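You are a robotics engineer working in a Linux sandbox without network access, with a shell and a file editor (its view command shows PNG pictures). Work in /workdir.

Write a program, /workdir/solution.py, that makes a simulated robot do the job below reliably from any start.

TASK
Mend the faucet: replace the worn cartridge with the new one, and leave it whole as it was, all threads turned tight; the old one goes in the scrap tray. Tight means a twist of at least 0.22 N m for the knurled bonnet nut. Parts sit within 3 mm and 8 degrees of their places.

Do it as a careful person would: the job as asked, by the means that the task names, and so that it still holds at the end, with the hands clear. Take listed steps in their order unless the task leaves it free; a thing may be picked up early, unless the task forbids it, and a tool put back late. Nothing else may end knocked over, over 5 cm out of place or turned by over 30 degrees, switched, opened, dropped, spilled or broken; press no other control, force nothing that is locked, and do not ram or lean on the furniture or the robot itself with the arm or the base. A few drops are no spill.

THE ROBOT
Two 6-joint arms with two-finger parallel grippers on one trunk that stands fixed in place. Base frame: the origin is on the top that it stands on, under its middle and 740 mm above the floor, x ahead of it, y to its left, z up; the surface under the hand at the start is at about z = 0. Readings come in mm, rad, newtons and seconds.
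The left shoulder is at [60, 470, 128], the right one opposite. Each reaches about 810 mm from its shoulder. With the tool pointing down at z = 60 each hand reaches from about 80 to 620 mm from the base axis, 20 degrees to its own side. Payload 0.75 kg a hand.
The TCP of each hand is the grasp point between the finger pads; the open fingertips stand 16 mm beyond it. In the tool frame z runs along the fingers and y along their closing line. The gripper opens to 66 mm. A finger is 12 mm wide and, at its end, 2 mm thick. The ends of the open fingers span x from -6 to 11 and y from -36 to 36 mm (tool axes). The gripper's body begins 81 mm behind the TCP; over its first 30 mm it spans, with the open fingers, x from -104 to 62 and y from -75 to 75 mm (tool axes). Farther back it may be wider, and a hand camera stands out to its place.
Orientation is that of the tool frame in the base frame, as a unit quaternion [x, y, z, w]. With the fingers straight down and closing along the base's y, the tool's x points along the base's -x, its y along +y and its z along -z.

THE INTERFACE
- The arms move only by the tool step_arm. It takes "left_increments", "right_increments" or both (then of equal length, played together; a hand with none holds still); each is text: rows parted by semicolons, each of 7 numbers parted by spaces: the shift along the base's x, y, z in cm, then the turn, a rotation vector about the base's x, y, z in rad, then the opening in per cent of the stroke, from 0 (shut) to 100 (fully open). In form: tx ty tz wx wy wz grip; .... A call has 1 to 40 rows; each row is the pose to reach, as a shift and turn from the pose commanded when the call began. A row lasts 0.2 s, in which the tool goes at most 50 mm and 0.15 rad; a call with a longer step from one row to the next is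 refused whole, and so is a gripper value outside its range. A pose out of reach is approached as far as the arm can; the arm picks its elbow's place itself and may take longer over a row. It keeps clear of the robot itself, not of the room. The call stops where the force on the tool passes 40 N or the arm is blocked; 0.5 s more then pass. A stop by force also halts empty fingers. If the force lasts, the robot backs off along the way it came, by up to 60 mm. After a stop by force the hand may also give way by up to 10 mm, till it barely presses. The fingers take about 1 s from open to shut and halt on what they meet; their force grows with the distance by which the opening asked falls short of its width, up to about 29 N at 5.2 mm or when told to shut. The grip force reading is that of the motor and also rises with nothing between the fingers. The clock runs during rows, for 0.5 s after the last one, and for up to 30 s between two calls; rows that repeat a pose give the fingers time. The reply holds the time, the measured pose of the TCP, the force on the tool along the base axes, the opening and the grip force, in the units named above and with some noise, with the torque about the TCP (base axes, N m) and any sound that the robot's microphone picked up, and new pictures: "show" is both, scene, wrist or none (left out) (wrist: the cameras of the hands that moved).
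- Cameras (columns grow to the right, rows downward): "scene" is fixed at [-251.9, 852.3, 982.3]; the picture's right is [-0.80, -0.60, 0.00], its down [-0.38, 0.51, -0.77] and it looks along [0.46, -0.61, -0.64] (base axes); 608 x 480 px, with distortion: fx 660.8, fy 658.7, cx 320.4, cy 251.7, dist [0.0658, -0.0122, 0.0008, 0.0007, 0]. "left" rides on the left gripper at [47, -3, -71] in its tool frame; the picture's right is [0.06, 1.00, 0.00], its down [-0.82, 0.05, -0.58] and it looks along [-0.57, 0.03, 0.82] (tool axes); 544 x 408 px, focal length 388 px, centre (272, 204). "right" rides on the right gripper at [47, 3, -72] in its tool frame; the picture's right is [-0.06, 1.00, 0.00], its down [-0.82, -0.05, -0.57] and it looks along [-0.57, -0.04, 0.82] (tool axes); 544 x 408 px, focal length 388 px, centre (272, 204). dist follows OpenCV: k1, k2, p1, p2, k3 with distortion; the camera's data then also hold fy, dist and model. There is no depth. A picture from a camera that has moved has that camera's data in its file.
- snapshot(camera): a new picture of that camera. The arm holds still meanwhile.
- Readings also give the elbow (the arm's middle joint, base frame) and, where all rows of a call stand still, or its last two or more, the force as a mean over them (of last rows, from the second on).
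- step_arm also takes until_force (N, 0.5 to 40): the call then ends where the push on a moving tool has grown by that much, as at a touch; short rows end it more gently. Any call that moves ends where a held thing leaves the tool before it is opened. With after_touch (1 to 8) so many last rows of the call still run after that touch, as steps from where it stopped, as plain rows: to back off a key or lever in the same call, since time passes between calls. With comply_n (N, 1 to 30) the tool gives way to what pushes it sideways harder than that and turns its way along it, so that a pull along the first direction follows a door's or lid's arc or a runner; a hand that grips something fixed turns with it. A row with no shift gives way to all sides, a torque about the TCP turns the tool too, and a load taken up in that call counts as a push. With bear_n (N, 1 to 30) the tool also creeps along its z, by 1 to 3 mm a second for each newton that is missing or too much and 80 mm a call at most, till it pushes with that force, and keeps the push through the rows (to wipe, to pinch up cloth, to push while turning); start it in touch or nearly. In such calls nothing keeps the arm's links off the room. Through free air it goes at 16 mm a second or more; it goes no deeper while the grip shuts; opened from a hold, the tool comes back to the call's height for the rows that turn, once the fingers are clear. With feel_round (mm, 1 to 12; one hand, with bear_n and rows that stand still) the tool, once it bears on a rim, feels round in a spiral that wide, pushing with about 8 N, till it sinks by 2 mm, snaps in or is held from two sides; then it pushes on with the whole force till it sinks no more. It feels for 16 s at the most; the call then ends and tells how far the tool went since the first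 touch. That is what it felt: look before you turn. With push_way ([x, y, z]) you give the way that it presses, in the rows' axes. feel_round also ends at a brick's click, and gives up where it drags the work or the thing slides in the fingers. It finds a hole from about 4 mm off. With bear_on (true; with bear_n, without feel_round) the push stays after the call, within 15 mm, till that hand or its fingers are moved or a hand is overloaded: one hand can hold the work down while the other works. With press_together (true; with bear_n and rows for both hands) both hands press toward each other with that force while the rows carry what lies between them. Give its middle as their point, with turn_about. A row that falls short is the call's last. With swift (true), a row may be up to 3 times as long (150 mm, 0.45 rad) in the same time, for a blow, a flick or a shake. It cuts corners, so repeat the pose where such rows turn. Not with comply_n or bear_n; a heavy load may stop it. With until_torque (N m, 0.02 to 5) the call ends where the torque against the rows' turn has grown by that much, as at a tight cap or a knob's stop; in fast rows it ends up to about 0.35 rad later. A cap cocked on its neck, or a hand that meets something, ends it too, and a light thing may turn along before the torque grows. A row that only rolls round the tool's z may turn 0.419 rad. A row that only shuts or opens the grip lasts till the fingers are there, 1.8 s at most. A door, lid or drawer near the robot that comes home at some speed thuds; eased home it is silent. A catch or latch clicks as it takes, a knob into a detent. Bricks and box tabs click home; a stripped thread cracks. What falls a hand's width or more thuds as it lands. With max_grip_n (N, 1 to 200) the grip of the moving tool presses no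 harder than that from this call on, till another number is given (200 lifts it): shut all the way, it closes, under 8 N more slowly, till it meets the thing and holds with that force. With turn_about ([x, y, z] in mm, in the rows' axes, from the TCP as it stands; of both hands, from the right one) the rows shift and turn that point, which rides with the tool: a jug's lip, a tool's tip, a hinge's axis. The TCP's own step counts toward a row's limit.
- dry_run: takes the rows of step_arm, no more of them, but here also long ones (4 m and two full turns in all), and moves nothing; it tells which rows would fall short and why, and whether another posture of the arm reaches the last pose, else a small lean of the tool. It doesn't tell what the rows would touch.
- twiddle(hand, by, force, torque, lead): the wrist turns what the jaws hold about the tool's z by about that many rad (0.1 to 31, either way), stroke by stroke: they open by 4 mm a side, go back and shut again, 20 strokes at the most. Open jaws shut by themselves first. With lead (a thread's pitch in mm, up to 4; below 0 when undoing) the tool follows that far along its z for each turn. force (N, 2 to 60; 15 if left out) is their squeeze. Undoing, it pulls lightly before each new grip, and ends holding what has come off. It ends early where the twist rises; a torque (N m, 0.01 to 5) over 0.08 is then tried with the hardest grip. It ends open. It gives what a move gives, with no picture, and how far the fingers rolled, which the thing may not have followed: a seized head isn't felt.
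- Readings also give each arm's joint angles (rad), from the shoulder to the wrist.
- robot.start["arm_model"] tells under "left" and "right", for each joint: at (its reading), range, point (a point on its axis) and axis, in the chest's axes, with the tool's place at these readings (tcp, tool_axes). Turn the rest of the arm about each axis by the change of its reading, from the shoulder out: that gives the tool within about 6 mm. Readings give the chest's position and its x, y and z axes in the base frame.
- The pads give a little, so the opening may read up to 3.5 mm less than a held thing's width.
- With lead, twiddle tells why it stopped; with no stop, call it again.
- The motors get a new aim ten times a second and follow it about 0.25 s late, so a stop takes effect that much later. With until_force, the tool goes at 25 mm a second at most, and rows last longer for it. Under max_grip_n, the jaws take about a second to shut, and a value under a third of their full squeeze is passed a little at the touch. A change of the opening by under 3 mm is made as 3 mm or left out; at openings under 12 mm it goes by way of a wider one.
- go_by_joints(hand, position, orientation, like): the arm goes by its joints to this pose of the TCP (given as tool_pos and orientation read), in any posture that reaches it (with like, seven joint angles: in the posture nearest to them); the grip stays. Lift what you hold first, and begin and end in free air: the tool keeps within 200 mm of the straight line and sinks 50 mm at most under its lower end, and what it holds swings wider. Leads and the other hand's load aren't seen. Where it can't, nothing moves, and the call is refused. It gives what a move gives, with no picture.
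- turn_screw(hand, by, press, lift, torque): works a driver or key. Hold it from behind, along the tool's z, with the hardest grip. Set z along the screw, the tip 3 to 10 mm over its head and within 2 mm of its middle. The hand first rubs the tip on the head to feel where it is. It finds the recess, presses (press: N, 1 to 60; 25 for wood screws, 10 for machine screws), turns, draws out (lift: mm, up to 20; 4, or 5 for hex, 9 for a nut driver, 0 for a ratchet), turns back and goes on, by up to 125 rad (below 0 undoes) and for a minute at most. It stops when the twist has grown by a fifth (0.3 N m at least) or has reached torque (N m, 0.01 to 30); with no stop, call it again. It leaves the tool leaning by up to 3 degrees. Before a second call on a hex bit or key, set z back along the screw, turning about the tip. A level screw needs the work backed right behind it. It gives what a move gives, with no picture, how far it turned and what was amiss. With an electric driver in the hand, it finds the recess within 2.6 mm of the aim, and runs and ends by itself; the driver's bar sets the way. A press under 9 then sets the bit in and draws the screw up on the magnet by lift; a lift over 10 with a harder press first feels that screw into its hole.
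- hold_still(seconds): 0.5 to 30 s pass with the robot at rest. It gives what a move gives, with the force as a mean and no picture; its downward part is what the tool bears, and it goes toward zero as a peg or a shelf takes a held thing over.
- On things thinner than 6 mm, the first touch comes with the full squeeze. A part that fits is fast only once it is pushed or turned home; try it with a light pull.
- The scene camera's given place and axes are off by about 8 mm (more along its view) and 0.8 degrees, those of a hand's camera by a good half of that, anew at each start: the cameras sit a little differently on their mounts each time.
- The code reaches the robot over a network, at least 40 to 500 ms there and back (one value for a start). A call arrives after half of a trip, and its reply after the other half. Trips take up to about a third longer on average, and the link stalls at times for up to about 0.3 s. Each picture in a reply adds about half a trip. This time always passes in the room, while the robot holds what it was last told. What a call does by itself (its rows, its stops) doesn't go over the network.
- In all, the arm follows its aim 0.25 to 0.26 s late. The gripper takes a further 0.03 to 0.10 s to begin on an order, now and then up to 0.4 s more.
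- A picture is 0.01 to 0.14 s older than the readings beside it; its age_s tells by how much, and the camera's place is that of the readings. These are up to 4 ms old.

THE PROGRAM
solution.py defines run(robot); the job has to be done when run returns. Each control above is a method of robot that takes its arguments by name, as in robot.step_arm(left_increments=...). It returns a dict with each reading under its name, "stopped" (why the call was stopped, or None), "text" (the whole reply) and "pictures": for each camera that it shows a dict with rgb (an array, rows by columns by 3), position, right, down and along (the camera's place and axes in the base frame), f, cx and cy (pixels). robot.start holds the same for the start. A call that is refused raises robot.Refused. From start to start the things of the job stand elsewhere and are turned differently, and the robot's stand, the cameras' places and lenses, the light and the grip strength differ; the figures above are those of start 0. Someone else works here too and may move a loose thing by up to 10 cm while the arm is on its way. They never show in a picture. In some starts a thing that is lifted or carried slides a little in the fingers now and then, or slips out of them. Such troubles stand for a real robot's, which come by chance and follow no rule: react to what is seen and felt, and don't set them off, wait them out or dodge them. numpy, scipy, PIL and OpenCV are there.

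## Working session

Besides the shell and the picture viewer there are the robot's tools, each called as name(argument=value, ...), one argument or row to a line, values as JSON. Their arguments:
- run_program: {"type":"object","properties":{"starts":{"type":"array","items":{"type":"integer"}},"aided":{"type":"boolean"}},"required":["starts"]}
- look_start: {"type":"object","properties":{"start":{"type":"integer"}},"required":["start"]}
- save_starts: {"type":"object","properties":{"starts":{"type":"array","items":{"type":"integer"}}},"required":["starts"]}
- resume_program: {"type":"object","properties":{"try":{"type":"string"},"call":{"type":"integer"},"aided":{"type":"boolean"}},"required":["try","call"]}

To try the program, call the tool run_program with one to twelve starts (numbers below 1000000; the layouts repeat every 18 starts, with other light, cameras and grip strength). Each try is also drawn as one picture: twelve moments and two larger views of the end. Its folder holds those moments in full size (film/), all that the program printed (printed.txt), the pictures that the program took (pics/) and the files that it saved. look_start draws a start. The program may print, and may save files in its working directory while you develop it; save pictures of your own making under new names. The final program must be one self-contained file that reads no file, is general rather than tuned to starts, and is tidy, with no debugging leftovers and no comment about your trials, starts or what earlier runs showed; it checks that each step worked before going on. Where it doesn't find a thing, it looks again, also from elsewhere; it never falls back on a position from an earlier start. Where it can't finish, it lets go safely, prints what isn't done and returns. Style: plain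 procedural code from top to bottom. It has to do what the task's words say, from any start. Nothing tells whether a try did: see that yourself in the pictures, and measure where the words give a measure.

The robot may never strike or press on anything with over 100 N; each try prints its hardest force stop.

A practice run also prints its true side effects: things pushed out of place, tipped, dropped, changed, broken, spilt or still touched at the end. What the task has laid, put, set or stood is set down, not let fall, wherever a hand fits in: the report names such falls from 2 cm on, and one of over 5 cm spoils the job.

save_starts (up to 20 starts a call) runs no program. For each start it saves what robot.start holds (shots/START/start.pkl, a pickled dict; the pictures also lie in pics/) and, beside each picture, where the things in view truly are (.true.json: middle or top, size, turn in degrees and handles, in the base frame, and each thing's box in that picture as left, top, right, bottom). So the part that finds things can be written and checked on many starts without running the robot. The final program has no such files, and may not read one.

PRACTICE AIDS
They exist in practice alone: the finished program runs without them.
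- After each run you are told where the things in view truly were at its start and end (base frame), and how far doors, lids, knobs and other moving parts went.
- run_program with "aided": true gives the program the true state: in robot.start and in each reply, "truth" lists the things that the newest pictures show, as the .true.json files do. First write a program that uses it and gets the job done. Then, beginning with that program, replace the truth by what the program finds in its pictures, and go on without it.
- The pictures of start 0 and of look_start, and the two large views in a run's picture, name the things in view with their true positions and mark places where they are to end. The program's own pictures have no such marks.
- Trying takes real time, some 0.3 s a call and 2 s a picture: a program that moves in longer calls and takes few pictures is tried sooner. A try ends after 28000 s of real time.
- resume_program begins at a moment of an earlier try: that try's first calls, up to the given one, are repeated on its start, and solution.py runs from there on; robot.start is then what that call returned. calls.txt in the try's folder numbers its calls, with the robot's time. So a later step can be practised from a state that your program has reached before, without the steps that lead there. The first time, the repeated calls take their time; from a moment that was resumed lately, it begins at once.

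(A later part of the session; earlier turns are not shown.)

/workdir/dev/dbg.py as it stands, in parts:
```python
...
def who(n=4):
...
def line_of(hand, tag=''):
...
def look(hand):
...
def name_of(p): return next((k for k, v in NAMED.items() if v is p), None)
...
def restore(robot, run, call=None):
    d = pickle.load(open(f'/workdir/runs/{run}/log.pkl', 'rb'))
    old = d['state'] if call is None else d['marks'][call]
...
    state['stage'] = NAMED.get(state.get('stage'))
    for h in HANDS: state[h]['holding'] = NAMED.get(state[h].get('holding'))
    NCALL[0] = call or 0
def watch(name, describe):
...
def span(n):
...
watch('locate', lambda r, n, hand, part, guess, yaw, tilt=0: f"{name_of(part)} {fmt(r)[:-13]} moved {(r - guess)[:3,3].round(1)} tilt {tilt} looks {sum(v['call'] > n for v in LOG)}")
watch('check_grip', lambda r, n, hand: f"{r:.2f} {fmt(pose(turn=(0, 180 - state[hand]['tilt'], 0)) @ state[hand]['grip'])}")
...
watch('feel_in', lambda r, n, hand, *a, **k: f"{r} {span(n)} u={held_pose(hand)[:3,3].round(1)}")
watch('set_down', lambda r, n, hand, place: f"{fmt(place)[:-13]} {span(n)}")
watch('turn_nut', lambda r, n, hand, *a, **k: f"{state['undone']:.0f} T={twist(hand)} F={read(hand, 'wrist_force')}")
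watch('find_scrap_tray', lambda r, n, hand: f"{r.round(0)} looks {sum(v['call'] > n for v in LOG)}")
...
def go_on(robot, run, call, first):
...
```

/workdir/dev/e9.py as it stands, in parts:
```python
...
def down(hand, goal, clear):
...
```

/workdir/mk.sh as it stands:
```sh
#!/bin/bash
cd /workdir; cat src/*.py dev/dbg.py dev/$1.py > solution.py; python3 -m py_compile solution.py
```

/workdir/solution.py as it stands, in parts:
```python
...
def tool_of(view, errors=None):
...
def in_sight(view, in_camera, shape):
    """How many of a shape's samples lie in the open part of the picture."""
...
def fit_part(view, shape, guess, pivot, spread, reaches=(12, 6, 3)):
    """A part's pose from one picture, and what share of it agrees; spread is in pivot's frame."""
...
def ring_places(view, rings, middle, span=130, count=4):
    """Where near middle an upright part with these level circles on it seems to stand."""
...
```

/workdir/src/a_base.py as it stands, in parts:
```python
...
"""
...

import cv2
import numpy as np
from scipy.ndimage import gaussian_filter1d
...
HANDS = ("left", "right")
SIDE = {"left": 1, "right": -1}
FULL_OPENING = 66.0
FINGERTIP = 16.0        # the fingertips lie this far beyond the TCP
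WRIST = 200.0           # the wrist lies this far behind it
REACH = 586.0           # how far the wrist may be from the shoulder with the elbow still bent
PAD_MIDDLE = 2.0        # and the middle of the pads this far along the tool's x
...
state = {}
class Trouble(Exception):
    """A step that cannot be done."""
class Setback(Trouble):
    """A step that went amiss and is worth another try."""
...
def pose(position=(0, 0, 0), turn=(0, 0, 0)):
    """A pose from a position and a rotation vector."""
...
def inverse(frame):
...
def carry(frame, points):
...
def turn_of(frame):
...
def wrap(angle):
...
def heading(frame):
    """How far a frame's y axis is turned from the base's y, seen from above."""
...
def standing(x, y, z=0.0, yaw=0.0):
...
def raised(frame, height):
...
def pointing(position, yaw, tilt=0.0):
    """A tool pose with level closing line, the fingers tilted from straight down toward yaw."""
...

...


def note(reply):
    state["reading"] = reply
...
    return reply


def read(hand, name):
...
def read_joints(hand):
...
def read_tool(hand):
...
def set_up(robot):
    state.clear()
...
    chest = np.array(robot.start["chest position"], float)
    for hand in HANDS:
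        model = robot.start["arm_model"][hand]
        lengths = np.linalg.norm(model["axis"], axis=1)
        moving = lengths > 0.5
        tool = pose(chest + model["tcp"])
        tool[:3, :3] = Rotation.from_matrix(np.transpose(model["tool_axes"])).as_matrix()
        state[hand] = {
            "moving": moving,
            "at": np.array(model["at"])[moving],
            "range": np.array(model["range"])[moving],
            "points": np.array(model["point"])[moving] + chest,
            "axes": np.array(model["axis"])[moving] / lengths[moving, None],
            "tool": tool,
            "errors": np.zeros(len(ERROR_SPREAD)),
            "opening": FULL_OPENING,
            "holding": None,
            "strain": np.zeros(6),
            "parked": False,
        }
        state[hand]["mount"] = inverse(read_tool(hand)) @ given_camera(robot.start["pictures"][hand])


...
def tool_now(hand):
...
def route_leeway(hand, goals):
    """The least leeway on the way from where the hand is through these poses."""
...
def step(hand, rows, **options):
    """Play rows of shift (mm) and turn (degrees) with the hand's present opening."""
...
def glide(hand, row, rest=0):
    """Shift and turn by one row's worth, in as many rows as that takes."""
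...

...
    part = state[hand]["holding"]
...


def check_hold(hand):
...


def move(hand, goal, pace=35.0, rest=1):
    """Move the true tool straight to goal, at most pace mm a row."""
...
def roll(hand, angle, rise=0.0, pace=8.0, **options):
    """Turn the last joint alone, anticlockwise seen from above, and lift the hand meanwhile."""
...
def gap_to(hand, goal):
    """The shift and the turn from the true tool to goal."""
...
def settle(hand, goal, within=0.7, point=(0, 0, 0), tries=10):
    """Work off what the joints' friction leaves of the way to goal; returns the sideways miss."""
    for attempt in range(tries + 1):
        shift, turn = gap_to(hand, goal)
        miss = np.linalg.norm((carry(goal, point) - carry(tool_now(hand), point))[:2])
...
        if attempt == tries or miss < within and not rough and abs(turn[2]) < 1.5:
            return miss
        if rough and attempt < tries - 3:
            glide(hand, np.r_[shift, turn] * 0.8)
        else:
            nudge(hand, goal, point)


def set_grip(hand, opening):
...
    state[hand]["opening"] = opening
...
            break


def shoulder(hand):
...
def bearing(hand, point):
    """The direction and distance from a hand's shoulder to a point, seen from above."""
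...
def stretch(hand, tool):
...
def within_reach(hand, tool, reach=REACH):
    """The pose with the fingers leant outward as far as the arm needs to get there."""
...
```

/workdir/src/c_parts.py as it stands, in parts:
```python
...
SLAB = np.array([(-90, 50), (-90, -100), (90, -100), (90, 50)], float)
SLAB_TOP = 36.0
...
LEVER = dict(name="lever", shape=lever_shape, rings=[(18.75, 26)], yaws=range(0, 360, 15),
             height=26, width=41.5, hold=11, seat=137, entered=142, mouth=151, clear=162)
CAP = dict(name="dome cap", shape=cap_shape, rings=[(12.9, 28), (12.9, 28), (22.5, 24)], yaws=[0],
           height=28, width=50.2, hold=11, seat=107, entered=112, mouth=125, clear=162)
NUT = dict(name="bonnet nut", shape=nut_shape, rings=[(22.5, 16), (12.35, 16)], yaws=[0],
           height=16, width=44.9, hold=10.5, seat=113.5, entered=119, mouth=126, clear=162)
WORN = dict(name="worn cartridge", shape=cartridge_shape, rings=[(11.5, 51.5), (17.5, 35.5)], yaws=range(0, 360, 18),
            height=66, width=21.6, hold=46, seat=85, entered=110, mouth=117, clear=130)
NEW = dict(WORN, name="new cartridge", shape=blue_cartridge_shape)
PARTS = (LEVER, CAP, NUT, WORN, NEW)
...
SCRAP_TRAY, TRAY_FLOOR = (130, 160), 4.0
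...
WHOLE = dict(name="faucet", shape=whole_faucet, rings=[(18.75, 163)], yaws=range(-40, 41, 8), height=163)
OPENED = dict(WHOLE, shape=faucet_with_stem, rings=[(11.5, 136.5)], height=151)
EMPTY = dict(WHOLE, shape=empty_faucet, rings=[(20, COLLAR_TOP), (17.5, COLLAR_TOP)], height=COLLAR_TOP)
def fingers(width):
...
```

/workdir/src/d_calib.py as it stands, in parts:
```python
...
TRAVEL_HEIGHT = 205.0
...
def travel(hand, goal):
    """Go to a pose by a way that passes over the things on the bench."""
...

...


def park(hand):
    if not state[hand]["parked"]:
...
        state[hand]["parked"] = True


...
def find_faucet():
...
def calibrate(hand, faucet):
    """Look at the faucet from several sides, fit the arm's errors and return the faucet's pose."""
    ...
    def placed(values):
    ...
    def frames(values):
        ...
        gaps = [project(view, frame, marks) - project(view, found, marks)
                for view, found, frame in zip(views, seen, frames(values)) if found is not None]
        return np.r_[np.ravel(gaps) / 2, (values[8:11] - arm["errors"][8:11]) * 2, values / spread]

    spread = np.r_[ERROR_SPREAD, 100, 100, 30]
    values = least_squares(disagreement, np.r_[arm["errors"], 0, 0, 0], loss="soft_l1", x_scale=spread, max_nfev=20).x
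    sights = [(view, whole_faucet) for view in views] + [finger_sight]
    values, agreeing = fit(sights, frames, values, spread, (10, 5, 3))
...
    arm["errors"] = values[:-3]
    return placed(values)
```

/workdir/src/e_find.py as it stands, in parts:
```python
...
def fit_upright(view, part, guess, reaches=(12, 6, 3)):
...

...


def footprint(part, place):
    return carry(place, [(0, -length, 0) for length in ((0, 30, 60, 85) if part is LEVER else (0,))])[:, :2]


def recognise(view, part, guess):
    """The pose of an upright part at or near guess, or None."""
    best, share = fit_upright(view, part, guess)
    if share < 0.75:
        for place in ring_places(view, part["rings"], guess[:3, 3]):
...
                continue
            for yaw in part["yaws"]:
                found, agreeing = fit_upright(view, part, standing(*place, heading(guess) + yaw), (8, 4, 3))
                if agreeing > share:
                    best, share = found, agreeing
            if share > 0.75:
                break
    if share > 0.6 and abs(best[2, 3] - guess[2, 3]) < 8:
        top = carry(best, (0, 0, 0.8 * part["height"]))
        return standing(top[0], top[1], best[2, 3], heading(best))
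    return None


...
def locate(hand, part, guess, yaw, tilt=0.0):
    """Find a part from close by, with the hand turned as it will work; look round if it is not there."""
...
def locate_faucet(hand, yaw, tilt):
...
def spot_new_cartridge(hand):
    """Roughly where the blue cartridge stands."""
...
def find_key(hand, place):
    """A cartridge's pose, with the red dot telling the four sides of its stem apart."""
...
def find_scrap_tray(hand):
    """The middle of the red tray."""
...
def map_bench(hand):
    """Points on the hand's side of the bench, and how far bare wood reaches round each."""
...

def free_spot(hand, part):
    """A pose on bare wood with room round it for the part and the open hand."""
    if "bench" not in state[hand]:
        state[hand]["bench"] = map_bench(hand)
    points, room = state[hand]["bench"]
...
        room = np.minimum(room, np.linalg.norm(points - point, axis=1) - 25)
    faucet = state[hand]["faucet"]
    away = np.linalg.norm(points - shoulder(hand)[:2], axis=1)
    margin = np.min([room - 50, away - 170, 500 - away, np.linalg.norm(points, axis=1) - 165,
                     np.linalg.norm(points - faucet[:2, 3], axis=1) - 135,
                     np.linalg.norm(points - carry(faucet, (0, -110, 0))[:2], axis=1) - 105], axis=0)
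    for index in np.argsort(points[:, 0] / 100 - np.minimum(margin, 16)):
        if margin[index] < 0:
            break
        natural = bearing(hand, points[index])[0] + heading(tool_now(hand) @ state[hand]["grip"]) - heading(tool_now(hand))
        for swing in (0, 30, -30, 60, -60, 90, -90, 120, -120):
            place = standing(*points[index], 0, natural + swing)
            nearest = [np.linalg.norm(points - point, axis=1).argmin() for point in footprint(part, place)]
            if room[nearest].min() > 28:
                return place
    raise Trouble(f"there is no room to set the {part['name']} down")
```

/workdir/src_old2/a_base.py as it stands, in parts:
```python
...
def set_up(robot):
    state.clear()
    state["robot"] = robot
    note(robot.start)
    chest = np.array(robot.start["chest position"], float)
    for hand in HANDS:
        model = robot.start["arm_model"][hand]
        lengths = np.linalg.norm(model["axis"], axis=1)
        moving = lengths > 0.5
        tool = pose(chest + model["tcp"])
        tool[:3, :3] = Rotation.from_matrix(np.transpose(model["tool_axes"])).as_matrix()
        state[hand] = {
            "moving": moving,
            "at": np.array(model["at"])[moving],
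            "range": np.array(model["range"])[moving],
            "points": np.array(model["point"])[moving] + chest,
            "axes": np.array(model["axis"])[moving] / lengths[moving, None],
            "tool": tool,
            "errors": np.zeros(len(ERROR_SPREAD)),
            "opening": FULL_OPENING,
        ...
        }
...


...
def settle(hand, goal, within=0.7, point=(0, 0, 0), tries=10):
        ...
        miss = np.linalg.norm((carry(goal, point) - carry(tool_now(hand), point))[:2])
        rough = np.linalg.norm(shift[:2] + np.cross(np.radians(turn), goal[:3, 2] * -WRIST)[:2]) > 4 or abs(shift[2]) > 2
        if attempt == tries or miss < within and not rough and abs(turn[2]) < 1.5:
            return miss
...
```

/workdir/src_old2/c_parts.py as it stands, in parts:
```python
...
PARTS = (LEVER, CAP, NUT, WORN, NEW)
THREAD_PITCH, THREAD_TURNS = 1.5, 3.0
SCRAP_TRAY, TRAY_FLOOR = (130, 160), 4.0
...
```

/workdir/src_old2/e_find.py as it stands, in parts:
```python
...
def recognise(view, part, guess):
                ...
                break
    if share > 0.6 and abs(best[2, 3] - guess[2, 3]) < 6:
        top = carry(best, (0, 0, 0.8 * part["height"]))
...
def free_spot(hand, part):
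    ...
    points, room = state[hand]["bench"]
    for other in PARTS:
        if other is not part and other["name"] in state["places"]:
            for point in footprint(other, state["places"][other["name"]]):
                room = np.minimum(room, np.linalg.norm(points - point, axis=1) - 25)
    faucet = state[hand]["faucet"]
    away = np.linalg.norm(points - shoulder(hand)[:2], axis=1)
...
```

```bash
cd /workdir; python3 - <<'E'
import re
def sub(path, old, new):
    s = open(path).read()
    assert s.count(old) == 1, (path, old[:50], s.count(old))
    open(path, 'w').write(s.replace(old, new))

a = 'src/a_base.py'
sub(a, '''def note(reply):
    state["reading"] = reply
    return reply
''', '''def other(hand):
    return HANDS[hand == "left"]


def note(reply):
    state["reading"] = reply
    state["snapped"] |= "snap" in reply.get("text", "")
    return reply
''')
sub(a, '''    state["robot"] = robot
    note(robot.start)
''', '''    state.update(robot=robot, reading=robot.start, snapped=False)
''')
sub(a, '''def check_hold(hand):
    part = state[hand]["holding"]
    if part and read(hand, "grip_width") < part["width"] - 6:
        raise Setback(f"the {part['name']} slipped out of the {hand} hand")
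''', '''def has_lost(hand):
    part = state[hand]["holding"]
    return part is not None and read(hand, "grip_width") < part["width"] - 6


def check_hold(hand):
    if has_lost(hand):
        raise Setback(f"the {state[hand]['holding']['name']} slipped out of the {hand} hand")
''')
sub(a, '''def set_grip(hand, opening):
    state[hand]["opening"] = opening
    step(hand, [np.zeros(6)] * 3)
''', '''def set_grip(hand, opening):
    """Open or shut the fingers and wait till they have come to rest."""
    state[hand]["opening"] = opening
    for rows in (3, 2, 2, 2):
        before = read(hand, "grip_width")
        step(hand, [np.zeros(6)] * rows)
        width = read(hand, "grip_width")
        if abs(width - opening) < 1 or abs(width - before) < 0.4:
            break
''')
sub(a, '''        rough = np.linalg.norm(shift[:2] + np.cross(np.radians(turn), goal[:3, 2] * -WRIST)[:2]) > 4 or abs(shift[2]) > 2
''', '''        at_wrist = shift + np.cross(np.radians(turn), goal[:3, 2] * -WRIST)
        rough = np.linalg.norm(at_wrist[:2]) > 4 or abs(shift[2]) > 2
''')

e = 'src/e_find.py'
sub(e, '''def recognise(view, part, guess):
    """The pose of an upright part at or near guess, or None."""
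    best, share = fit_upright(view, part, guess)
    if share < 0.75:
        for place in ring_places(view, part["rings"], guess[:3, 3]):
            for yaw in part["yaws"]:
''', '''def taken(part):
    """Points on the bench that the other loose parts cover, give or take 25 mm."""
    points = [footprint(each, state["places"][each["name"]]) for each in PARTS
              if each is not part and each["name"] in state["places"]]
    return np.vstack(points + [(0, 0)])


def footprint(part, place):
    return carry(place, [(0, -length, 0) for length in ((0, 30, 60, 85) if part is LEVER else (0,))])[:, :2]


def recognise(view, part, guess):
    """The pose of an upright part at or near guess, or None."""
    best, share = fit_upright(view, part, guess)
    if share < 0.75:
        for place in ring_places(view, part["rings"], guess[:3, 3]):
            if np.linalg.norm(taken(part) - place[:2], axis=1).min() < 20:
                continue
            for yaw in part["yaws"]:
''')
sub(e, "abs(best[2, 3] - guess[2, 3]) < 6:", "abs(best[2, 3] - guess[2, 3]) < 8:")
sub(e, '''def footprint(part, place):
    """Points on the bench that a part covers, give or take 25 mm."""
    return carry(place, [(0, -length, 0) for length in ((0, 30, 60, 85) if part is LEVER else (0,))])[:, :2]


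def free_spot''', 'def free_spot')
sub(e, '''    for other in PARTS:
        if other is not part and other["name"] in state["places"]:
            for point in footprint(other, state["places"][other["name"]]):
                room = np.minimum(room, np.linalg.norm(points - point, axis=1) - 25)
''', '''    for point in taken(part):
        room = np.minimum(room, np.linalg.norm(points - point, axis=1) - 25)
''')
E
cat > src/f_handle.py <<'E'


# ---------------------------------------------------------------- gripping and setting down

def grasp_pose(part, place, yaw, tilt):
    """The tool's pose for holding a part that stands at place; the nut is held on the wrist's axis."""
    middle = 0 if part is NUT else PAD_MIDDLE
    return pointing(carry(place, (0, 0, part["hold"] + tilt / 20)), yaw, tilt) @ pose((-middle, 0, -8))


def approach(hand, part):
    """The hand's yaw and the least tilt with which it can lift a part out of its seat."""
    faucet = state[hand]["faucet"]
    yaws = [bearing(hand, faucet[:2, 3])[0]]
    if part is LEVER:
        yaws = [heading(faucet) + side + swing for swing in (0, 15, -15, 30, -30) for side in (90, -90)]
    lifted = raised(faucet, part["mouth"] + 8)
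    choices = [(tilt + rank, yaw, tilt) for rank, yaw in enumerate(yaws) for tilt in range(0, 50, 2)
               if stretch(hand, grasp_pose(part, lifted, yaw, tilt)) <= REACH]
    if not choices:
        raise Trouble(f"the faucet is out of the {hand} hand's reach")
    return min(choices)[1:]


def hang_over(hand, goal, above, point=(0, 0, 0)):
    """Come to rest straight above a pose."""
    travel(hand, raised(goal, above + 20))
    over = within_reach(hand, raised(goal, above))
    move(hand, over, rest=0)
    settle(hand, over, 1.5, point)


def come_down(hand, goal, within=0.7, point=(0, 0, 0)):
    move(hand, goal, pace=12, rest=0)
    settle(hand, goal, within, point)


def reach_round(hand, part, goal):
    """Lower the open hand round a part, after a last look that it still stands where it was found."""
    hang_over(hand, goal, part["height"] - part["hold"] + 16)
    sought, place = state["stage"], state[hand]["faucet"]
    if part["name"] in state["places"]:
        sought, place = part, state["places"][part["name"]]
    found, agreeing = fit_upright(look(hand), sought, place)
    top = (0, 0, 0.8 * sought["height"])
    if agreeing < 0.4 or np.linalg.norm((carry(found, top) - carry(place, top))[:2]) > 5:
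        raise Setback(f"the {sought['name']} has been moved")
    come_down(hand, goal)


def shut_on(hand, part):
    set_grip(hand, 0)
    if abs(read(hand, "grip_width") - part["width"]) > 3:
        raise Setback(f"the {hand} hand did not get hold of the {part['name']}")


def note_grip(hand, part, place, tilt):
    state[hand].update(holding=part, grip=inverse(tool_now(hand)) @ place, tilt=tilt, strain=np.zeros(6))


def grasp(hand, part, place, yaw, tilt):
    reach_round(hand, part, grasp_pose(part, place, yaw, tilt))
    shut_on(hand, part)
    note_grip(hand, part, place, tilt)


def lift(hand, rise, pace=15):
    move(hand, within_reach(hand, raised(tool_now(hand), rise)), pace)


def ease(hand):
    """Take back what the arm was told to go and could not, so that it no longer presses or pulls."""
    if state[hand]["strain"].any():
        glide(hand, -state[hand]["strain"])
    state[hand]["strain"] = np.zeros(6)


def open_hand(hand):
    ease(hand)
    state[hand]["holding"] = None
    set_grip(hand, FULL_OPENING)


def check_grip(hand):
    """Measure how the held part lies in the fingers."""
    arm, view = state[hand], look(hand)
    check_hold(hand)
    part, tool = arm["holding"], tool_of(view)
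    pivot = tool @ pose((PAD_MIDDLE, 0, 8), (0, arm["tilt"], 0))
    best, most = None, 0
    for slide, swing in [(0, 0), (3, 0), (0, 7), (0, -7), (6, 0), (-3, 0), (3, 12), (3, -12), (9, 0), (0, 18), (0, -18)]:
        for twist in (0, -9, 9) if len(part["yaws"]) > 1 else (0,):
            guess = pivot @ pose((0, 0, slide), (0, swing, twist)) @ inverse(pivot) @ tool @ arm["grip"]
            found, agreeing = fit_part(view, part["shape"], guess, pivot, (3, 0.7, 3, 1.5, 3, 8), (14, 8, 4, 3, 3))
            if agreeing > most:
                best, most = found, agreeing
        if most > 0.7:
            break
    if most > 0.45:
        arm["grip"] = inverse(tool) @ best
    return most


def held_pose(hand):
    return tool_now(hand) @ state[hand]["grip"]


def underside(hand):
    return held_pose(hand)[2, 3]


def push_force(hand):
    return read(hand, "wrist_force")[2]


def creep(hand, stride, line=None):
    """A short step up or down: with the held part kept on the plumb line through a pose or,
    where the hand is guided by what it touches, giving way sideways."""
    tool = tool_now(hand)
    if line is None:
        force = read(hand, "wrist_force")[:2]
        row = np.r_[0.25 * force * max(0, 1 - 5 / max(np.linalg.norm(force), 0.01)), stride, 0, 0, 0]
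    else:
        aside = (line - held_pose(hand))[:2, 3]
        aside *= 0.6 * max(0, 1 - 0.6 / max(np.linalg.norm(aside), 0.01))
        turn = turn_of(line @ inverse(held_pose(hand)))
        row = np.r_[aside, stride, 0.4 * (turn - np.clip(turn, -0.7, 0.7))]
    stopped = glide(hand, row, rest=2)["stopped"]
    state[hand]["strain"] = np.zeros(6) if stopped else state[hand]["strain"] + row + np.r_[gap_to(hand, tool)]
    check_hold(hand)
    if stopped:
        raise Setback(f"the {hand} hand was stopped ({stopped})")


def hover(hand, place, gap, above, within):
    """Bring the held part to gap above a pose; returns the push that is read in free air."""
    grip = state[hand]["grip"]
    goal = raised(place, gap) @ inverse(grip)
    hang_over(hand, goal, above, grip[:3, 3])
    come_down(hand, goal, within, grip[:3, 3])
    state[hand]["strain"] = np.zeros(6)
    return np.clip(push_force(hand), 1, 8)


def set_down(hand, place):
    """Lower the held part till it stands at place, and let go of it."""
    part = state[hand]["holding"]
    travel(hand, raised(place, 60) @ inverse(state[hand]["grip"]))
    check_grip(hand)
    free = hover(hand, place, 9, 12, 2.5)
    for _ in range(14):
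        creep(hand, -2.5, place)
        if push_force(hand) > free + 5.5 or underside(hand) < place[2, 3] - 5:
            break
    if underside(hand) > place[2, 3] + 8:
        state[hand].pop("bench", None)
        raise Setback(f"something is in the way of the {part['name']}")
    state["places"][part["name"]] = standing(*held_pose(hand)[:2, 3], place[2, 3], heading(held_pose(hand)))
    open_hand(hand)
    lift(hand, part["height"] - part["hold"] + 40)


def grip_yaw(hand, part, place, yaw):
    """The hand's yaw on a part at place that will be this yaw on the faucet; a round part
    is taken from where the fingers keep clear of its neighbours."""
    faucet = state[hand]["faucet"]
    if len(part["yaws"]) > 1:
        return yaw + heading(place) - heading(faucet)
    slab = np.vstack([np.linspace(a, b, 8) for a, b in zip(SLAB, np.roll(SLAB, -1, 0))])
    others = np.vstack([taken(part), carry(faucet, np.c_[0.8 * slab, np.zeros(len(slab))])[:, :2]])
    yaws = bearing(hand, place[:2, 3])[0] + np.array([0, 30, -30, 60, -60, 90])
    ends = [carry(standing(*place[:2, 3], 0, each), [(0, -42, 0), (0, 42, 0)])[:, None, :2] for each in yaws]
    return yaws[np.argmax([min(np.linalg.norm(end - others, axis=2).min(), 45) for end in ends])]


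def pick_up(hand, part, yaw, tilt):
    """Take a part from the bench so that it will suit the faucet when the hand is at yaw."""
    place = state["places"][part["name"]]
    for _ in range(4):
        if part is NEW:
            place = find_key(hand, place)
        found = locate(hand, part, place, grip_yaw(hand, part, place, yaw), tilt)
        if part is NEW:
            found = found @ pose(turn=(0, 0, 90 * round(wrap(heading(place) - heading(found)) / 90)))
        still = np.linalg.norm((found - place)[:2, 3]) < 15 and abs(wrap(heading(found) - heading(place))) < 15
        place = state["places"][part["name"]] = found
        if still:
            break
    turned = grip_yaw(hand, part, place, yaw)
    grasp(hand, part, standing(*place[:3, 3], turned - yaw + heading(state[hand]["faucet"])), turned, tilt)
    lift(hand, 30, pace=8)


# ---------------------------------------------------------------- taking parts off the faucet

def hand_balls(tool, opening):
    """Balls (middle and radius) that cover a hand."""
    y = opening / 2
    half = [(2, y, 8, 8), (0, y + 6, -12, 16), (-2, y + 8, -38, 25), (-2, y + 8, -62, 26),
            (-6, 20, -88, 34), (-6, 55, -88, 34)]
    body = [(48, 0, -80, 24), (-93, 0, -115, 46), (-55, 0, -110, 30), (-10, 0, -130, 42),
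            (-10, 0, -170, 42), (0, 0, -205, 36)]
    balls = np.array(half + [(x, -y, z, radius) for x, y, z, radius in half] + body)
    return np.c_[carry(tool, balls[:, :3]), balls[:, 3]]


def faucet_balls(faucet):
    """Balls that cover the faucet's body, its spout and, if it is on, the lever on its way up."""
    balls = [(0, 0, z, 30) for z in (55, 85, 115, 145)] + [(0, y, 80, 24) for y in (-40, -65, -90, -110)]
    balls = np.array(balls + [(0, y, z, 18) for y in (-40, -65, -90) for z in (156, 185) if state["stage"] is WHOLE])
    return np.c_[carry(faucet, balls[:, :3]), balls[:, 3]]


def clearance(balls, others):
    """The least gap between two sets of balls, and between the big ones and the low things on the bench."""
    gaps = np.linalg.norm(balls[:, None, :3] - others[:, :3], axis=2) - balls[:, None, 3] - others[:, 3]
    return min(gaps.min(), (balls[:, 2] - balls[:, 3])[balls[:, 3] > 20].min() - 30)


def pressing_pose(helper):
    """A pose with the shut fingertips on the slab, clear of the faucet and the working hand."""
    hand, faucet = other(helper), state[helper]["faucet"]
    working = faucet @ inverse(state[hand]["faucet"]) @ tool_now(hand)
    others = np.vstack([faucet_balls(faucet)]
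                       + [hand_balls(raised(working, rise), read(hand, "grip_width")) for rise in (0, 45)])
    outward = bearing(helper, faucet[:2, 3])[0]
    choices = []
    for x, y, swing, tilt, spin in product((-60, 60), (-40, -10, 20), range(-75, 76, 15),
                                           (20, 30, 40, 50), range(-135, 136, 45)):
        tool = pointing(carry(faucet, (x, y, SLAB_TOP)), outward + swing, tilt)
        tool = tool @ pose(turn=(0, 0, spin)) @ pose((-PAD_MIDDLE, 0, -FINGERTIP))
        room = min(clearance(hand_balls(tool @ pose((0, 0, -back)), 0), others) for back in (0, 50, 100))
        if room > 5 and stretch(helper, tool) <= REACH:
            choices.append((min(room, 22) - tilt / 5 - abs(swing) / 30 - abs(y + 10) / 30, tool))
    for _, tool in sorted(choices, key=lambda choice: -choice[0]):
        if route_leeway(helper, [tool @ pose((0, 0, -100)), tool]) > 0.1:
            return tool
    raise Trouble(f"the {helper} hand finds no room to hold the faucet down")


def hold_down(helper):
    """Press the faucet on the bench."""
    tool = pressing_pose(helper)
    set_grip(helper, 0)
    state[helper]["retreat"] = tool @ pose((0, 0, -100))
    move(helper, state[helper]["retreat"])
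    come_down(helper, raised(tool, 10), 3)
    for _ in range(25):
        creep(helper, -4 if push_force(helper) < 17 else -2)
        if push_force(helper) > 23 or np.linalg.norm(read(helper, "wrist_force")) > 32:
            return
        if gap_to(helper, tool)[0][2] > 14:
            break
    raise Setback(f"the {helper} hand missed the faucet's slab")


def stand_back(helper):
    """Take a hand that holds the faucet down out of the way."""
    if "retreat" in state[helper]:
        ease(helper)
        move(helper, state[helper]["retreat"], pace=20)
        del state[helper]["retreat"]
        move(helper, parking_pose(helper))
        open_hand(helper)
        state[helper]["parked"] = True


def pull(hand, most):
    """Pull the held part up out of its seat, till it is out or the pull is this hard."""
    line, mouth = held_pose(hand), state[hand]["holding"]["mouth"]
    for _ in range(30):
        if underside(hand) > mouth + 2:
            state[hand]["strain"] = np.zeros(6)
            return True
        if push_force(hand) < -most or np.linalg.norm(read(hand, "wrist_force")) > 36:
            break
        creep(hand, 3.5 if push_force(hand) > -25 else 2, None if push_force(hand) < -8 else line)
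    ease(hand)
    return False


def draw_out(hand):
    """Draw the held part out of its seat; where it sits tight, the other hand holds the faucet down."""
    if not pull(hand, 14):
        hold_down(other(hand))
        if not pull(hand, 34):
            raise Setback(f"the {state[hand]['holding']['name']} does not come off")
    carry_clear(hand)
    stand_back(other(hand))


def carry_clear(hand):
    """Lift a part that has come off the faucet till it can pass over it."""
    part = state[hand]["holding"]
    state["places"][part["name"]] = held_pose(hand)
    state["stage"] = EMPTY if part in (WORN, NEW) else OPENED
    lift(hand, part["clear"] - underside(hand) + 5, pace=10)


def take_off(hand, part):
    yaw, tilt = approach(hand, part)
    faucet = locate_faucet(hand, yaw, tilt)
    grasp(hand, part, raised(faucet, part["seat"]), yaw, tilt)
    draw_out(hand)


# ---------------------------------------------------------------- putting parts on the faucet

def feel_in(hand, line, depth, force, offsets=((0, 0, 0),), guided=False):
    """Lower the held part till it is at depth or snaps; where it catches, keep it pressed and
    try the offsets in turn."""
    for x, y, twist in offsets:
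        idle = 0
        for _ in range(40):
            if state["snapped"] or underside(hand) < depth:
                return True
            pressing = push_force(hand) > force or np.linalg.norm(read(hand, "wrist_force")) > 35
            idle += pressing
            if idle > (3 if len(offsets) > 1 else 1):
                break
            creep(hand, 0 if pressing else -2.5, None if guided else line @ pose((x, y, 0), (0, 0, twist)))
    return False


def put_on(hand, part):
    """Fetch a part and start it into its seat; returns the seat's pose."""
    yaw, tilt = approach(hand, part)
    faucet = locate_faucet(hand, yaw, tilt)
    seat = raised(faucet, part["seat"])
    if part is LEVER:
        stem, agreeing = fit_upright(state["view"], dict(NEW, shape=stem_shape), raised(faucet, NEW["seat"]))
        if agreeing > 0.6:
            seat = seat @ pose(turn=(0, 0, np.clip(wrap(heading(stem) - heading(seat)), -7, 7)))
    pick_up(hand, part, yaw, tilt)
    offsets = [(0, 0, 0)] + [(0, 0, twist) for twist in (4, -4) if part is LEVER]
    offsets += [(radius * np.cos(angle), radius * np.sin(angle), 0)
                for radius in (1.8, 3.5) for angle in np.arange(6) * np.pi / 3 + radius]
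    travel(hand, raised(faucet, part["clear"] + 8) @ inverse(state[hand]["grip"]))
    check_grip(hand)
    state["snapped"] = False
    free = hover(hand, seat, part["mouth"] + 4 - part["seat"], max(part["clear"] - part["mouth"] - 18, 10), 0.6)
    if not feel_in(hand, seat, faucet[2, 3] + part["entered"], free + 6, offsets):
        raise Setback(f"the {part['name']} does not enter its seat")
    return seat


def seated(hand, part):
    del state["places"][part["name"]]
    state["stage"] = WHOLE if part is LEVER else OPENED
    open_hand(hand)
E
cat > src/g_job.py <<'E'


# ---------------------------------------------------------------- the nut's thread

STROKE = 290.0          # how far the wrist turns the nut with one grip
TIGHTENING = 0.38       # N m beyond what the wrist reads while the nut runs free


def nut_pose(hand):
    """Where the nut is on its thread."""
    return raised(state[hand]["faucet"], NUT["seat"] - THREAD_PITCH * np.clip(THREAD - state["undone"], 0, THREAD) / 360)


def turn_nut(hand, sense, **options):
    """One stroke on the nut, anticlockwise for sense 1."""
    place = nut_pose(hand)
    goal = within_reach(hand, grasp_pose(NUT, place, bearing(hand, place[:2, 3])[0] - sense * STROKE / 2, 0))
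    if np.linalg.norm(gap_to(hand, goal)[0]) > 12:
        reach_round(hand, NUT, goal)
    else:
        roll(hand, -sense * STROKE / 2 - SIDE[hand] * np.degrees(read_joints(hand)[5]), pace=23)
        settle(hand, goal, 1.0)
    shut_on(hand, NUT)
    before = read_joints(hand)[5]
    roll(hand, sense * STROKE, sense * THREAD_PITCH * STROKE / 360, **options)
    state["undone"] += sense * abs(np.degrees(read_joints(hand)[5] - before))


def unscrew_nut(hand):
    """Undo the nut till it lifts off."""
    locate_faucet(hand, bearing(hand, state[hand]["faucet"][:2, 3])[0], 0)
    for _ in range(10):
        turn_nut(hand, 1)
        if state["undone"] > THREAD + 40:
            note_grip(hand, NUT, standing(*tool_now(hand)[:2, 3], nut_pose(hand)[2, 3]), 0)
            if pull(hand, 13):
                return carry_clear(hand)
        open_hand(hand)
    raise Trouble("the bonnet nut does not come off")


def start_nut(hand):
    """Set the nut on its thread and give it a first turn under a light push; False if it stays high."""
    seat = put_on(hand, NUT)
    for turn in (0, -35, -35):
        if turn:
            move(hand, held_pose(hand) @ pose(turn=(0, 0, turn)) @ inverse(state[hand]["grip"]))
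        feel_in(hand, standing(*seat[:3, 3], heading(held_pose(hand))), seat[2, 3] - 1.5, 9)
    height = underside(hand) - seat[2, 3]
    state["undone"] = THREAD - 70
    seated(hand, NUT)
    return height < 2.5


def twist(hand):
    return read(hand, "wrist_torque")[2]


def tighten_nut(hand):
    """Run the nut down till it bears, then turn it on by small steps; False if it does not get tight
    at the end of its thread."""
    running = []
    for _ in range(8):
        turn_nut(hand, -1, until_torque=0.15)
        if not state["reading"]["stopped"]:
            running.append(twist(hand))
        else:
            free = np.clip(np.median(running or [0.15]), 0.05, 0.3)
            twists = []
            for _ in range(20):
                glide(hand, np.r_[0, 0, 0, 1.5 * read_tool(hand)[:3, 2]], rest=3)
                twists.append(twist(hand) - free)
                if len(twists) > 1 and min(twists[-2:]) > TIGHTENING:
                    break
            if max(np.minimum(twists[1:], twists[:-1])) > TIGHTENING - 0.1:
                roll(hand, 2)
                open_hand(hand)
                lift(hand, 40)
                return state["undone"] < 240
        open_hand(hand)
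    lift(hand, 40)
    return False


# ---------------------------------------------------------------- the job

def prepare():
    """Find the faucet and calibrate both hands on it."""
    for hand in HANDS:
        park(hand)
    faucet = find_faucet()
    for hand in HANDS:
        state[hand]["faucet"] = calibrate(hand, faucet)
        park(hand)
    state["nearer"] = min(HANDS, key=lambda hand: bearing(hand, state[hand]["faucet"][:2, 3])[1])
    state[state["nearer"]]["bench"] = map_bench(state["nearer"])


def remove(hand, part):
    """Take a part in hand: off the faucet, or from where it has got to."""
    if part["name"] in state["places"]:
        pick_up(hand, part, *approach(hand, part))
    elif part is NUT:
        unscrew_nut(hand)
    else:
        take_off(hand, part)


def put_aside(hand, part):
    remove(hand, part)
    set_down(hand, free_spot(hand, part))


def scrap(hand, part):
    middle = find_scrap_tray(hand)
    remove(hand, part)
    outward = bearing(hand, middle)[0] + heading(held_pose(hand)) - heading(tool_now(hand))
    places = [standing(*middle, TRAY_FLOOR, outward + swing) for swing in (0, 45, -45, 90, -90)]
    tools = [place @ inverse(state[hand]["grip"]) for place in places]
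    rooms = [min(route_leeway(hand, [raised(tool, 150), tool]), 0.3) for tool in tools]
    set_down(hand, places[int(np.argmax(rooms))])
    if np.linalg.norm(find_scrap_tray(hand) - state["places"][part["name"]][:2, 3]) > 50:
        raise Setback(f"the {part['name']} is not in the scrap tray")


def fit_cartridge(hand, part):
    if part["name"] not in state["places"]:
        state["places"][part["name"]] = spot_new_cartridge(hand)
    seat = put_on(hand, part)
    feel_in(hand, seat, seat[2, 3] - 5, 30, guided=True)
    if underside(hand) > seat[2, 3] + 2.5:
        feel_in(hand, seat, seat[2, 3] + 2, 28, [(0, 0, twist) for twist in (4, -4, 8, -8, 12, -12)])
        feel_in(hand, seat, seat[2, 3] - 5, 30, guided=True)
    if underside(hand) > seat[2, 3] + 2.5 or push_force(hand) < 15:
        raise Setback("the new cartridge does not go home")
    seated(hand, part)
    lift(hand, 45)


def screw_on(hand, part):
    if part["name"] in state["places"] and not start_nut(hand) or not tighten_nut(hand):
        state["undone"] = max(state["undone"], 0)
        put_aside(hand, part)
        raise Setback("the bonnet nut does not run down its thread")


def press_on(hand, part):
    seat = put_on(hand, part)
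    feel_in(hand, seat, seat[2, 3] - 6, 32, guided=True)
    if not state["snapped"]:
        raise Setback(f"the {part['name']} does not snap home")
    seated(hand, part)
    lift(hand, 45)


def clear_hands():
    """After a setback, set down what a hand still holds and lift both clear."""
    for hand in HANDS:
        stand_back(hand)
    for hand in HANDS:
        part = state[hand]["holding"]
        if part is not None and part["name"] in state["places"]:
            if has_lost(hand):
                state["places"][part["name"]] = standing(*held_pose(hand)[:2, 3], 0, heading(held_pose(hand)))
            else:
                ease(hand)
                if np.linalg.norm((held_pose(hand) - state[hand]["faucet"])[:2, 3]) < 30:
                    draw_out(hand)
                set_down(hand, free_spot(hand, part))
        if not state[hand]["parked"]:
            open_hand(hand)
            lift(hand, max(TRAVEL_HEIGHT - tool_now(hand)[2, 3], 0))


STEPS = [
    ("take off the lever", put_aside, None, LEVER),
    ("take off the dome cap", put_aside, None, CAP),
    ("unscrew the bonnet nut", put_aside, None, NUT),
    ("scrap the worn cartridge", scrap, "right", WORN),
    ("fit the new cartridge", fit_cartridge, "left", NEW),
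    ("screw the bonnet nut tight", screw_on, None, NUT),
    ("press on the dome cap", press_on, None, CAP),
    ("press on the lever", press_on, None, LEVER),
]


def persist(action, *arguments):
    """Do something, and after a setback do it afresh."""
    for attempt in range(7):
        try:
            if attempt:
                clear_hands()
            return action(*arguments)
        except Setback as setback:
            print(f"Setback: {setback}.")
    raise Trouble("there were too many setbacks")


def do_step(action, hand, part):
    hand = hand or state["nearer"]
    persist(park, other(hand))
    persist(action, hand, part)


def run(robot):
    set_up(robot)
    state.update(places={}, scrap=[], stage=WHOLE, undone=0.0)
    remaining = list(STEPS)
    try:
        persist(prepare)
        while remaining:
            do_step(*remaining[0][1:])
            remaining.pop(0)
    except (Trouble, robot.Refused) as trouble:
        print(f"Stopped: {trouble}. Not done: " + ", ".join(words for words, *_ in remaining) + ".")
        with suppress(Trouble, robot.Refused):
            persist(clear_hands)
    for hand in HANDS:
        with suppress(Trouble, robot.Refused):
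            park(hand)
E
python3 - <<'E'
def sub(path, old, new):
    s = open(path).read()
    assert s.count(old) == 1, (path, old[:50], s.count(old))
    open(path, 'w').write(s.replace(old, new))
sub('/workdir/src/a_base.py', 'import cv2\n', 'from contextlib import suppress\nfrom itertools import product\n\nimport cv2\n')
sub('/workdir/src/c_parts.py', 'THREAD_PITCH, THREAD_TURNS = 1.5, 3.0', 'THREAD_PITCH, THREAD = 1.5, 1080.0        # the nut is tight this far down its thread')
sub('/workdir/src/d_calib.py', '''def park(hand):
    if not state[hand]["parked"]:
        travel(hand, pointing(shoulder(hand) + (210, 0, 150), 0))
''', '''def parking_pose(hand):
    return pointing(shoulder(hand) + (210, 0, 150), 0)


def park(hand):
    if not state[hand]["parked"]:
        travel(hand, parking_pose(hand))
''')
sub('/workdir/src/d_calib.py', '''    arm["errors"] = values[:-3]
    return placed(values)


''', '''    if sum(agreeing[:-1]) < 0.5 * sum(in_sight(view, frame, whole_faucet) for view, frame in zip(views, frames(values))):
        raise Setback(f"the {hand} hand's views of the faucet do not agree")
    arm["errors"] = values[:-3]
    return placed(values)
''')
d='/workdir/dev/dbg.py'
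sub(d, '''watch('check_grip', lambda r, n, hand: f"{state['share']:.2f} ''', '''watch('check_grip', lambda r, n, hand: f"{r:.2f} ''')
sub(d, '''watch('draw_out', lambda r, n, *a: f"{r} {span(n)}")''', '''watch('pull', lambda r, n, *a: f"{r} {span(n)}")
watch('hold_down', lambda r, n, hand: line_of(hand) + span(n))
watch('fit_upright', lambda r, n, v, part, guess, *a: f"{name_of(part)} {r[1]:.2f} moved {(carry(r[0], (0,0,.8*part['height'])) - carry(guess, (0,0,.8*part['height']))).round(1)}" if 'reach_round' in who(3) else '')''')
sub(d, '''f"{r:.0f} T={twist(hand)}''', '''f"{state['undone']:.0f} T={twist(hand)}''')
sub(d, '''    state.clear(); state.update(old); state['robot'] = robot; note(robot.start)''', '''    state.clear(); state.update(old); state.update(robot=robot, reading=robot.start, snapped=False)''')
E
grep -n "THREAD_TURNS\|recover" src/*.py; cat > dev/r1.py <<'E'
def run(robot): go_on(robot, '026_start4', 211, 3)
E
./mk.sh r1; python3 -m pyflakes solution.py 2>/dev/null | head
```

```text
(no output)
```

resume_program(
  try="026_start4",
  call=211,
  aided=true,
)

```text
start 4: the program ran to its end; ended at 1081 s after 393 calls; force stops 0; side effects: none; picture: runs/028_start4/film.png
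truly, at the start (base frame, mm): faucet middle [277.0, 62.0, 59.0], turned -56.0 degrees; new cartridge middle [330.0, 356.0, 37.0], turned -140.0 degrees; chrome dome cap middle [306.0, 81.0, 121.0], turned -56.0 degrees; chrome lever handle middle [274.0, 60.0, 150.0], turned -56.0 degrees; white parts tray middle [311.0, 322.0, 8.0], turned -114.0 degrees; faucet leaflet middle [593.0, 187.0, 133.0], turned -98.0 degrees; scrap tray middle [332.0, -322.0, 15.0], turned -101.0 degrees
truly, at the end (base frame, mm): faucet middle [275.0, 59.0, 59.0], turned -58.0 degrees; chrome dome cap middle [305.0, 78.0, 121.0], turned -63.0 degrees; chrome lever handle middle [273.0, 58.0, 151.0], turned -59.0 degrees; worn cartridge middle [333.0, -319.0, 37.0], turned -96.0 degrees; scrap tray top [332.0, -322.0, 4.0], turned -101.0 degrees; scrap tray middle [332.0, -322.0, 15.0], turned -101.0 degrees; white parts tray middle [311.0, 322.0, 8.0], turned -114.0 degrees; orange crew t-shirt middle [557.0, -418.0, 44.0], its own corners (two of the hem, then the upper outer ends) [[463.0, -425.0, 3.0], [567.0, -399.0, 2.0], [476.0, -546.0, 12.0], [488.0, -358.0, 1.0]], the middle of its top edge [667.0, -449.0, 5.0], 12% lying open
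eps Fz 1..2 side 4 u=[305.8  80.4 109.4]
  feel_in #365 False 22 steps Fz 1..32 side 6 u=[307.7  79.   86.3]
== call 368 screw_on bonnet nut
  locate #370 OPENED [305.5  80.5   0.6] yaw -57.2 moved [-0.2 -0.5  0.1] tilt 0 looks 1
  locate #374 bonnet nut [102.5 274.1   1.9] yaw -73.8 moved [-0.3 -0.1  1.9] tilt 0 looks 1
  fit_upright #378 bonnet nut 0.97 moved [-0.  -0.2 -0.2]
  check_grip #386 0.97 [  0.7   0.2 -18.1] yaw 5.5 lean [ 0.8 -0.1]
  feel_in #400 True 9 steps Fz 0..3 side 5 u=[306.3  80.9 115.8]
  feel_in #404 False 4 steps Fz 6..12 side 4 u=[306.1  81.1 114.4]
  feel_in #407 False 2 steps Fz 11..11 side 3 u=[305.8  80.9 114. ]
  feel_in #410 False 2 steps Fz 12..13 side 3 u=[305.3  80.9 113.6]
  turn_nut #422 721 T=0.12 F=[ 3.3 -4.8  3.7]
  turn_nut #429 433 T=0.11 F=[ 4.4 -8.6  0.2]
  turn_nut #435 144 T=0.08 F=[ 3.8 -8.3 -0.5]
#441 roll<turn_nut<tighten_nut<screw_on<p stopped in row 21 (left hand): the torque grew by the amount asked; the commanded pose is now the measured one
  turn_nut #441 -8 T=-0.3 F=[ 1.2 -0.7  2.5]
== call 451 press_on dome cap
  locate #453 OPENED [305.7  80.3   0.6] yaw -57.5 moved [ 0.2 -0.2  0. ] tilt 0 looks 1
  locate #457 dome cap [ 80.2 177.9  -2.8] yaw -83.0 moved [ 0.  -2.  -2.8] tilt 0 looks 1
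  fit_upright #462 dome cap 0.20 moved [-1.1 -0.6  1.6]
Setback: the dome cap has been moved.
  locate #467 OPENED [305.8  80.4   0.8] yaw -57.3 moved [0.1 0.1 0.2] tilt 0 looks 1
  locate #475 dome cap [150.5 214.5  -2.9] yaw -83.0 moved [70.3 36.6 -0.1] tilt 0 looks 2
  locate #477 dome cap [151.1 214.9  -2.5] yaw -83.0 moved [0.6 0.4 0.5] tilt 0 looks 1
  fit_upright #485 dome cap 0.71 moved [0.1 1.2 1.5]
  check_grip #495 0.75 [ -1.8  -0.  -18.4] yaw 1.5 lean [-2.2  0.7]
  feel_in #534 True 31 steps Fz 0..13 side 21 u=[305.3  82.2 112.7]
#539 creep<feel_in<press_on<persist<do_st heard: snap
  feel_in #539 True 5 steps Fz 8..19 side 11 u=[305.5  82.7 104.3]
== call 542 press_on lever
  locate #546 OPENED [305.3  82.6   1.1] yaw -56.6 moved [-0.5  2.2  0.3] tilt 0 looks 1
  locate #550 lever [-10.6 193.5  -0.2] yaw 166.3 moved [-0.3  0.1 -0.2] tilt 0 looks 1
  fit_upright #555 lever 0.79 moved [-0.  -0.1 -0.1]
  check_grip #565 0.83 [ -2.1   0.4 -18.4] yaw -91.5 lean [ 0.4 -1. ]
  feel_in #588 True 6 steps Fz -0..4 side 6 u=[305.3  83.4 142.1]
#600 creep<feel_in<press_on<persist<do_st heard: snap
  feel_in #600 True 12 steps Fz -0..21 side 5 u=[306.1  83.  136.8]
#601 ease<open_hand<seated<press_on<persi heard: pop
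```

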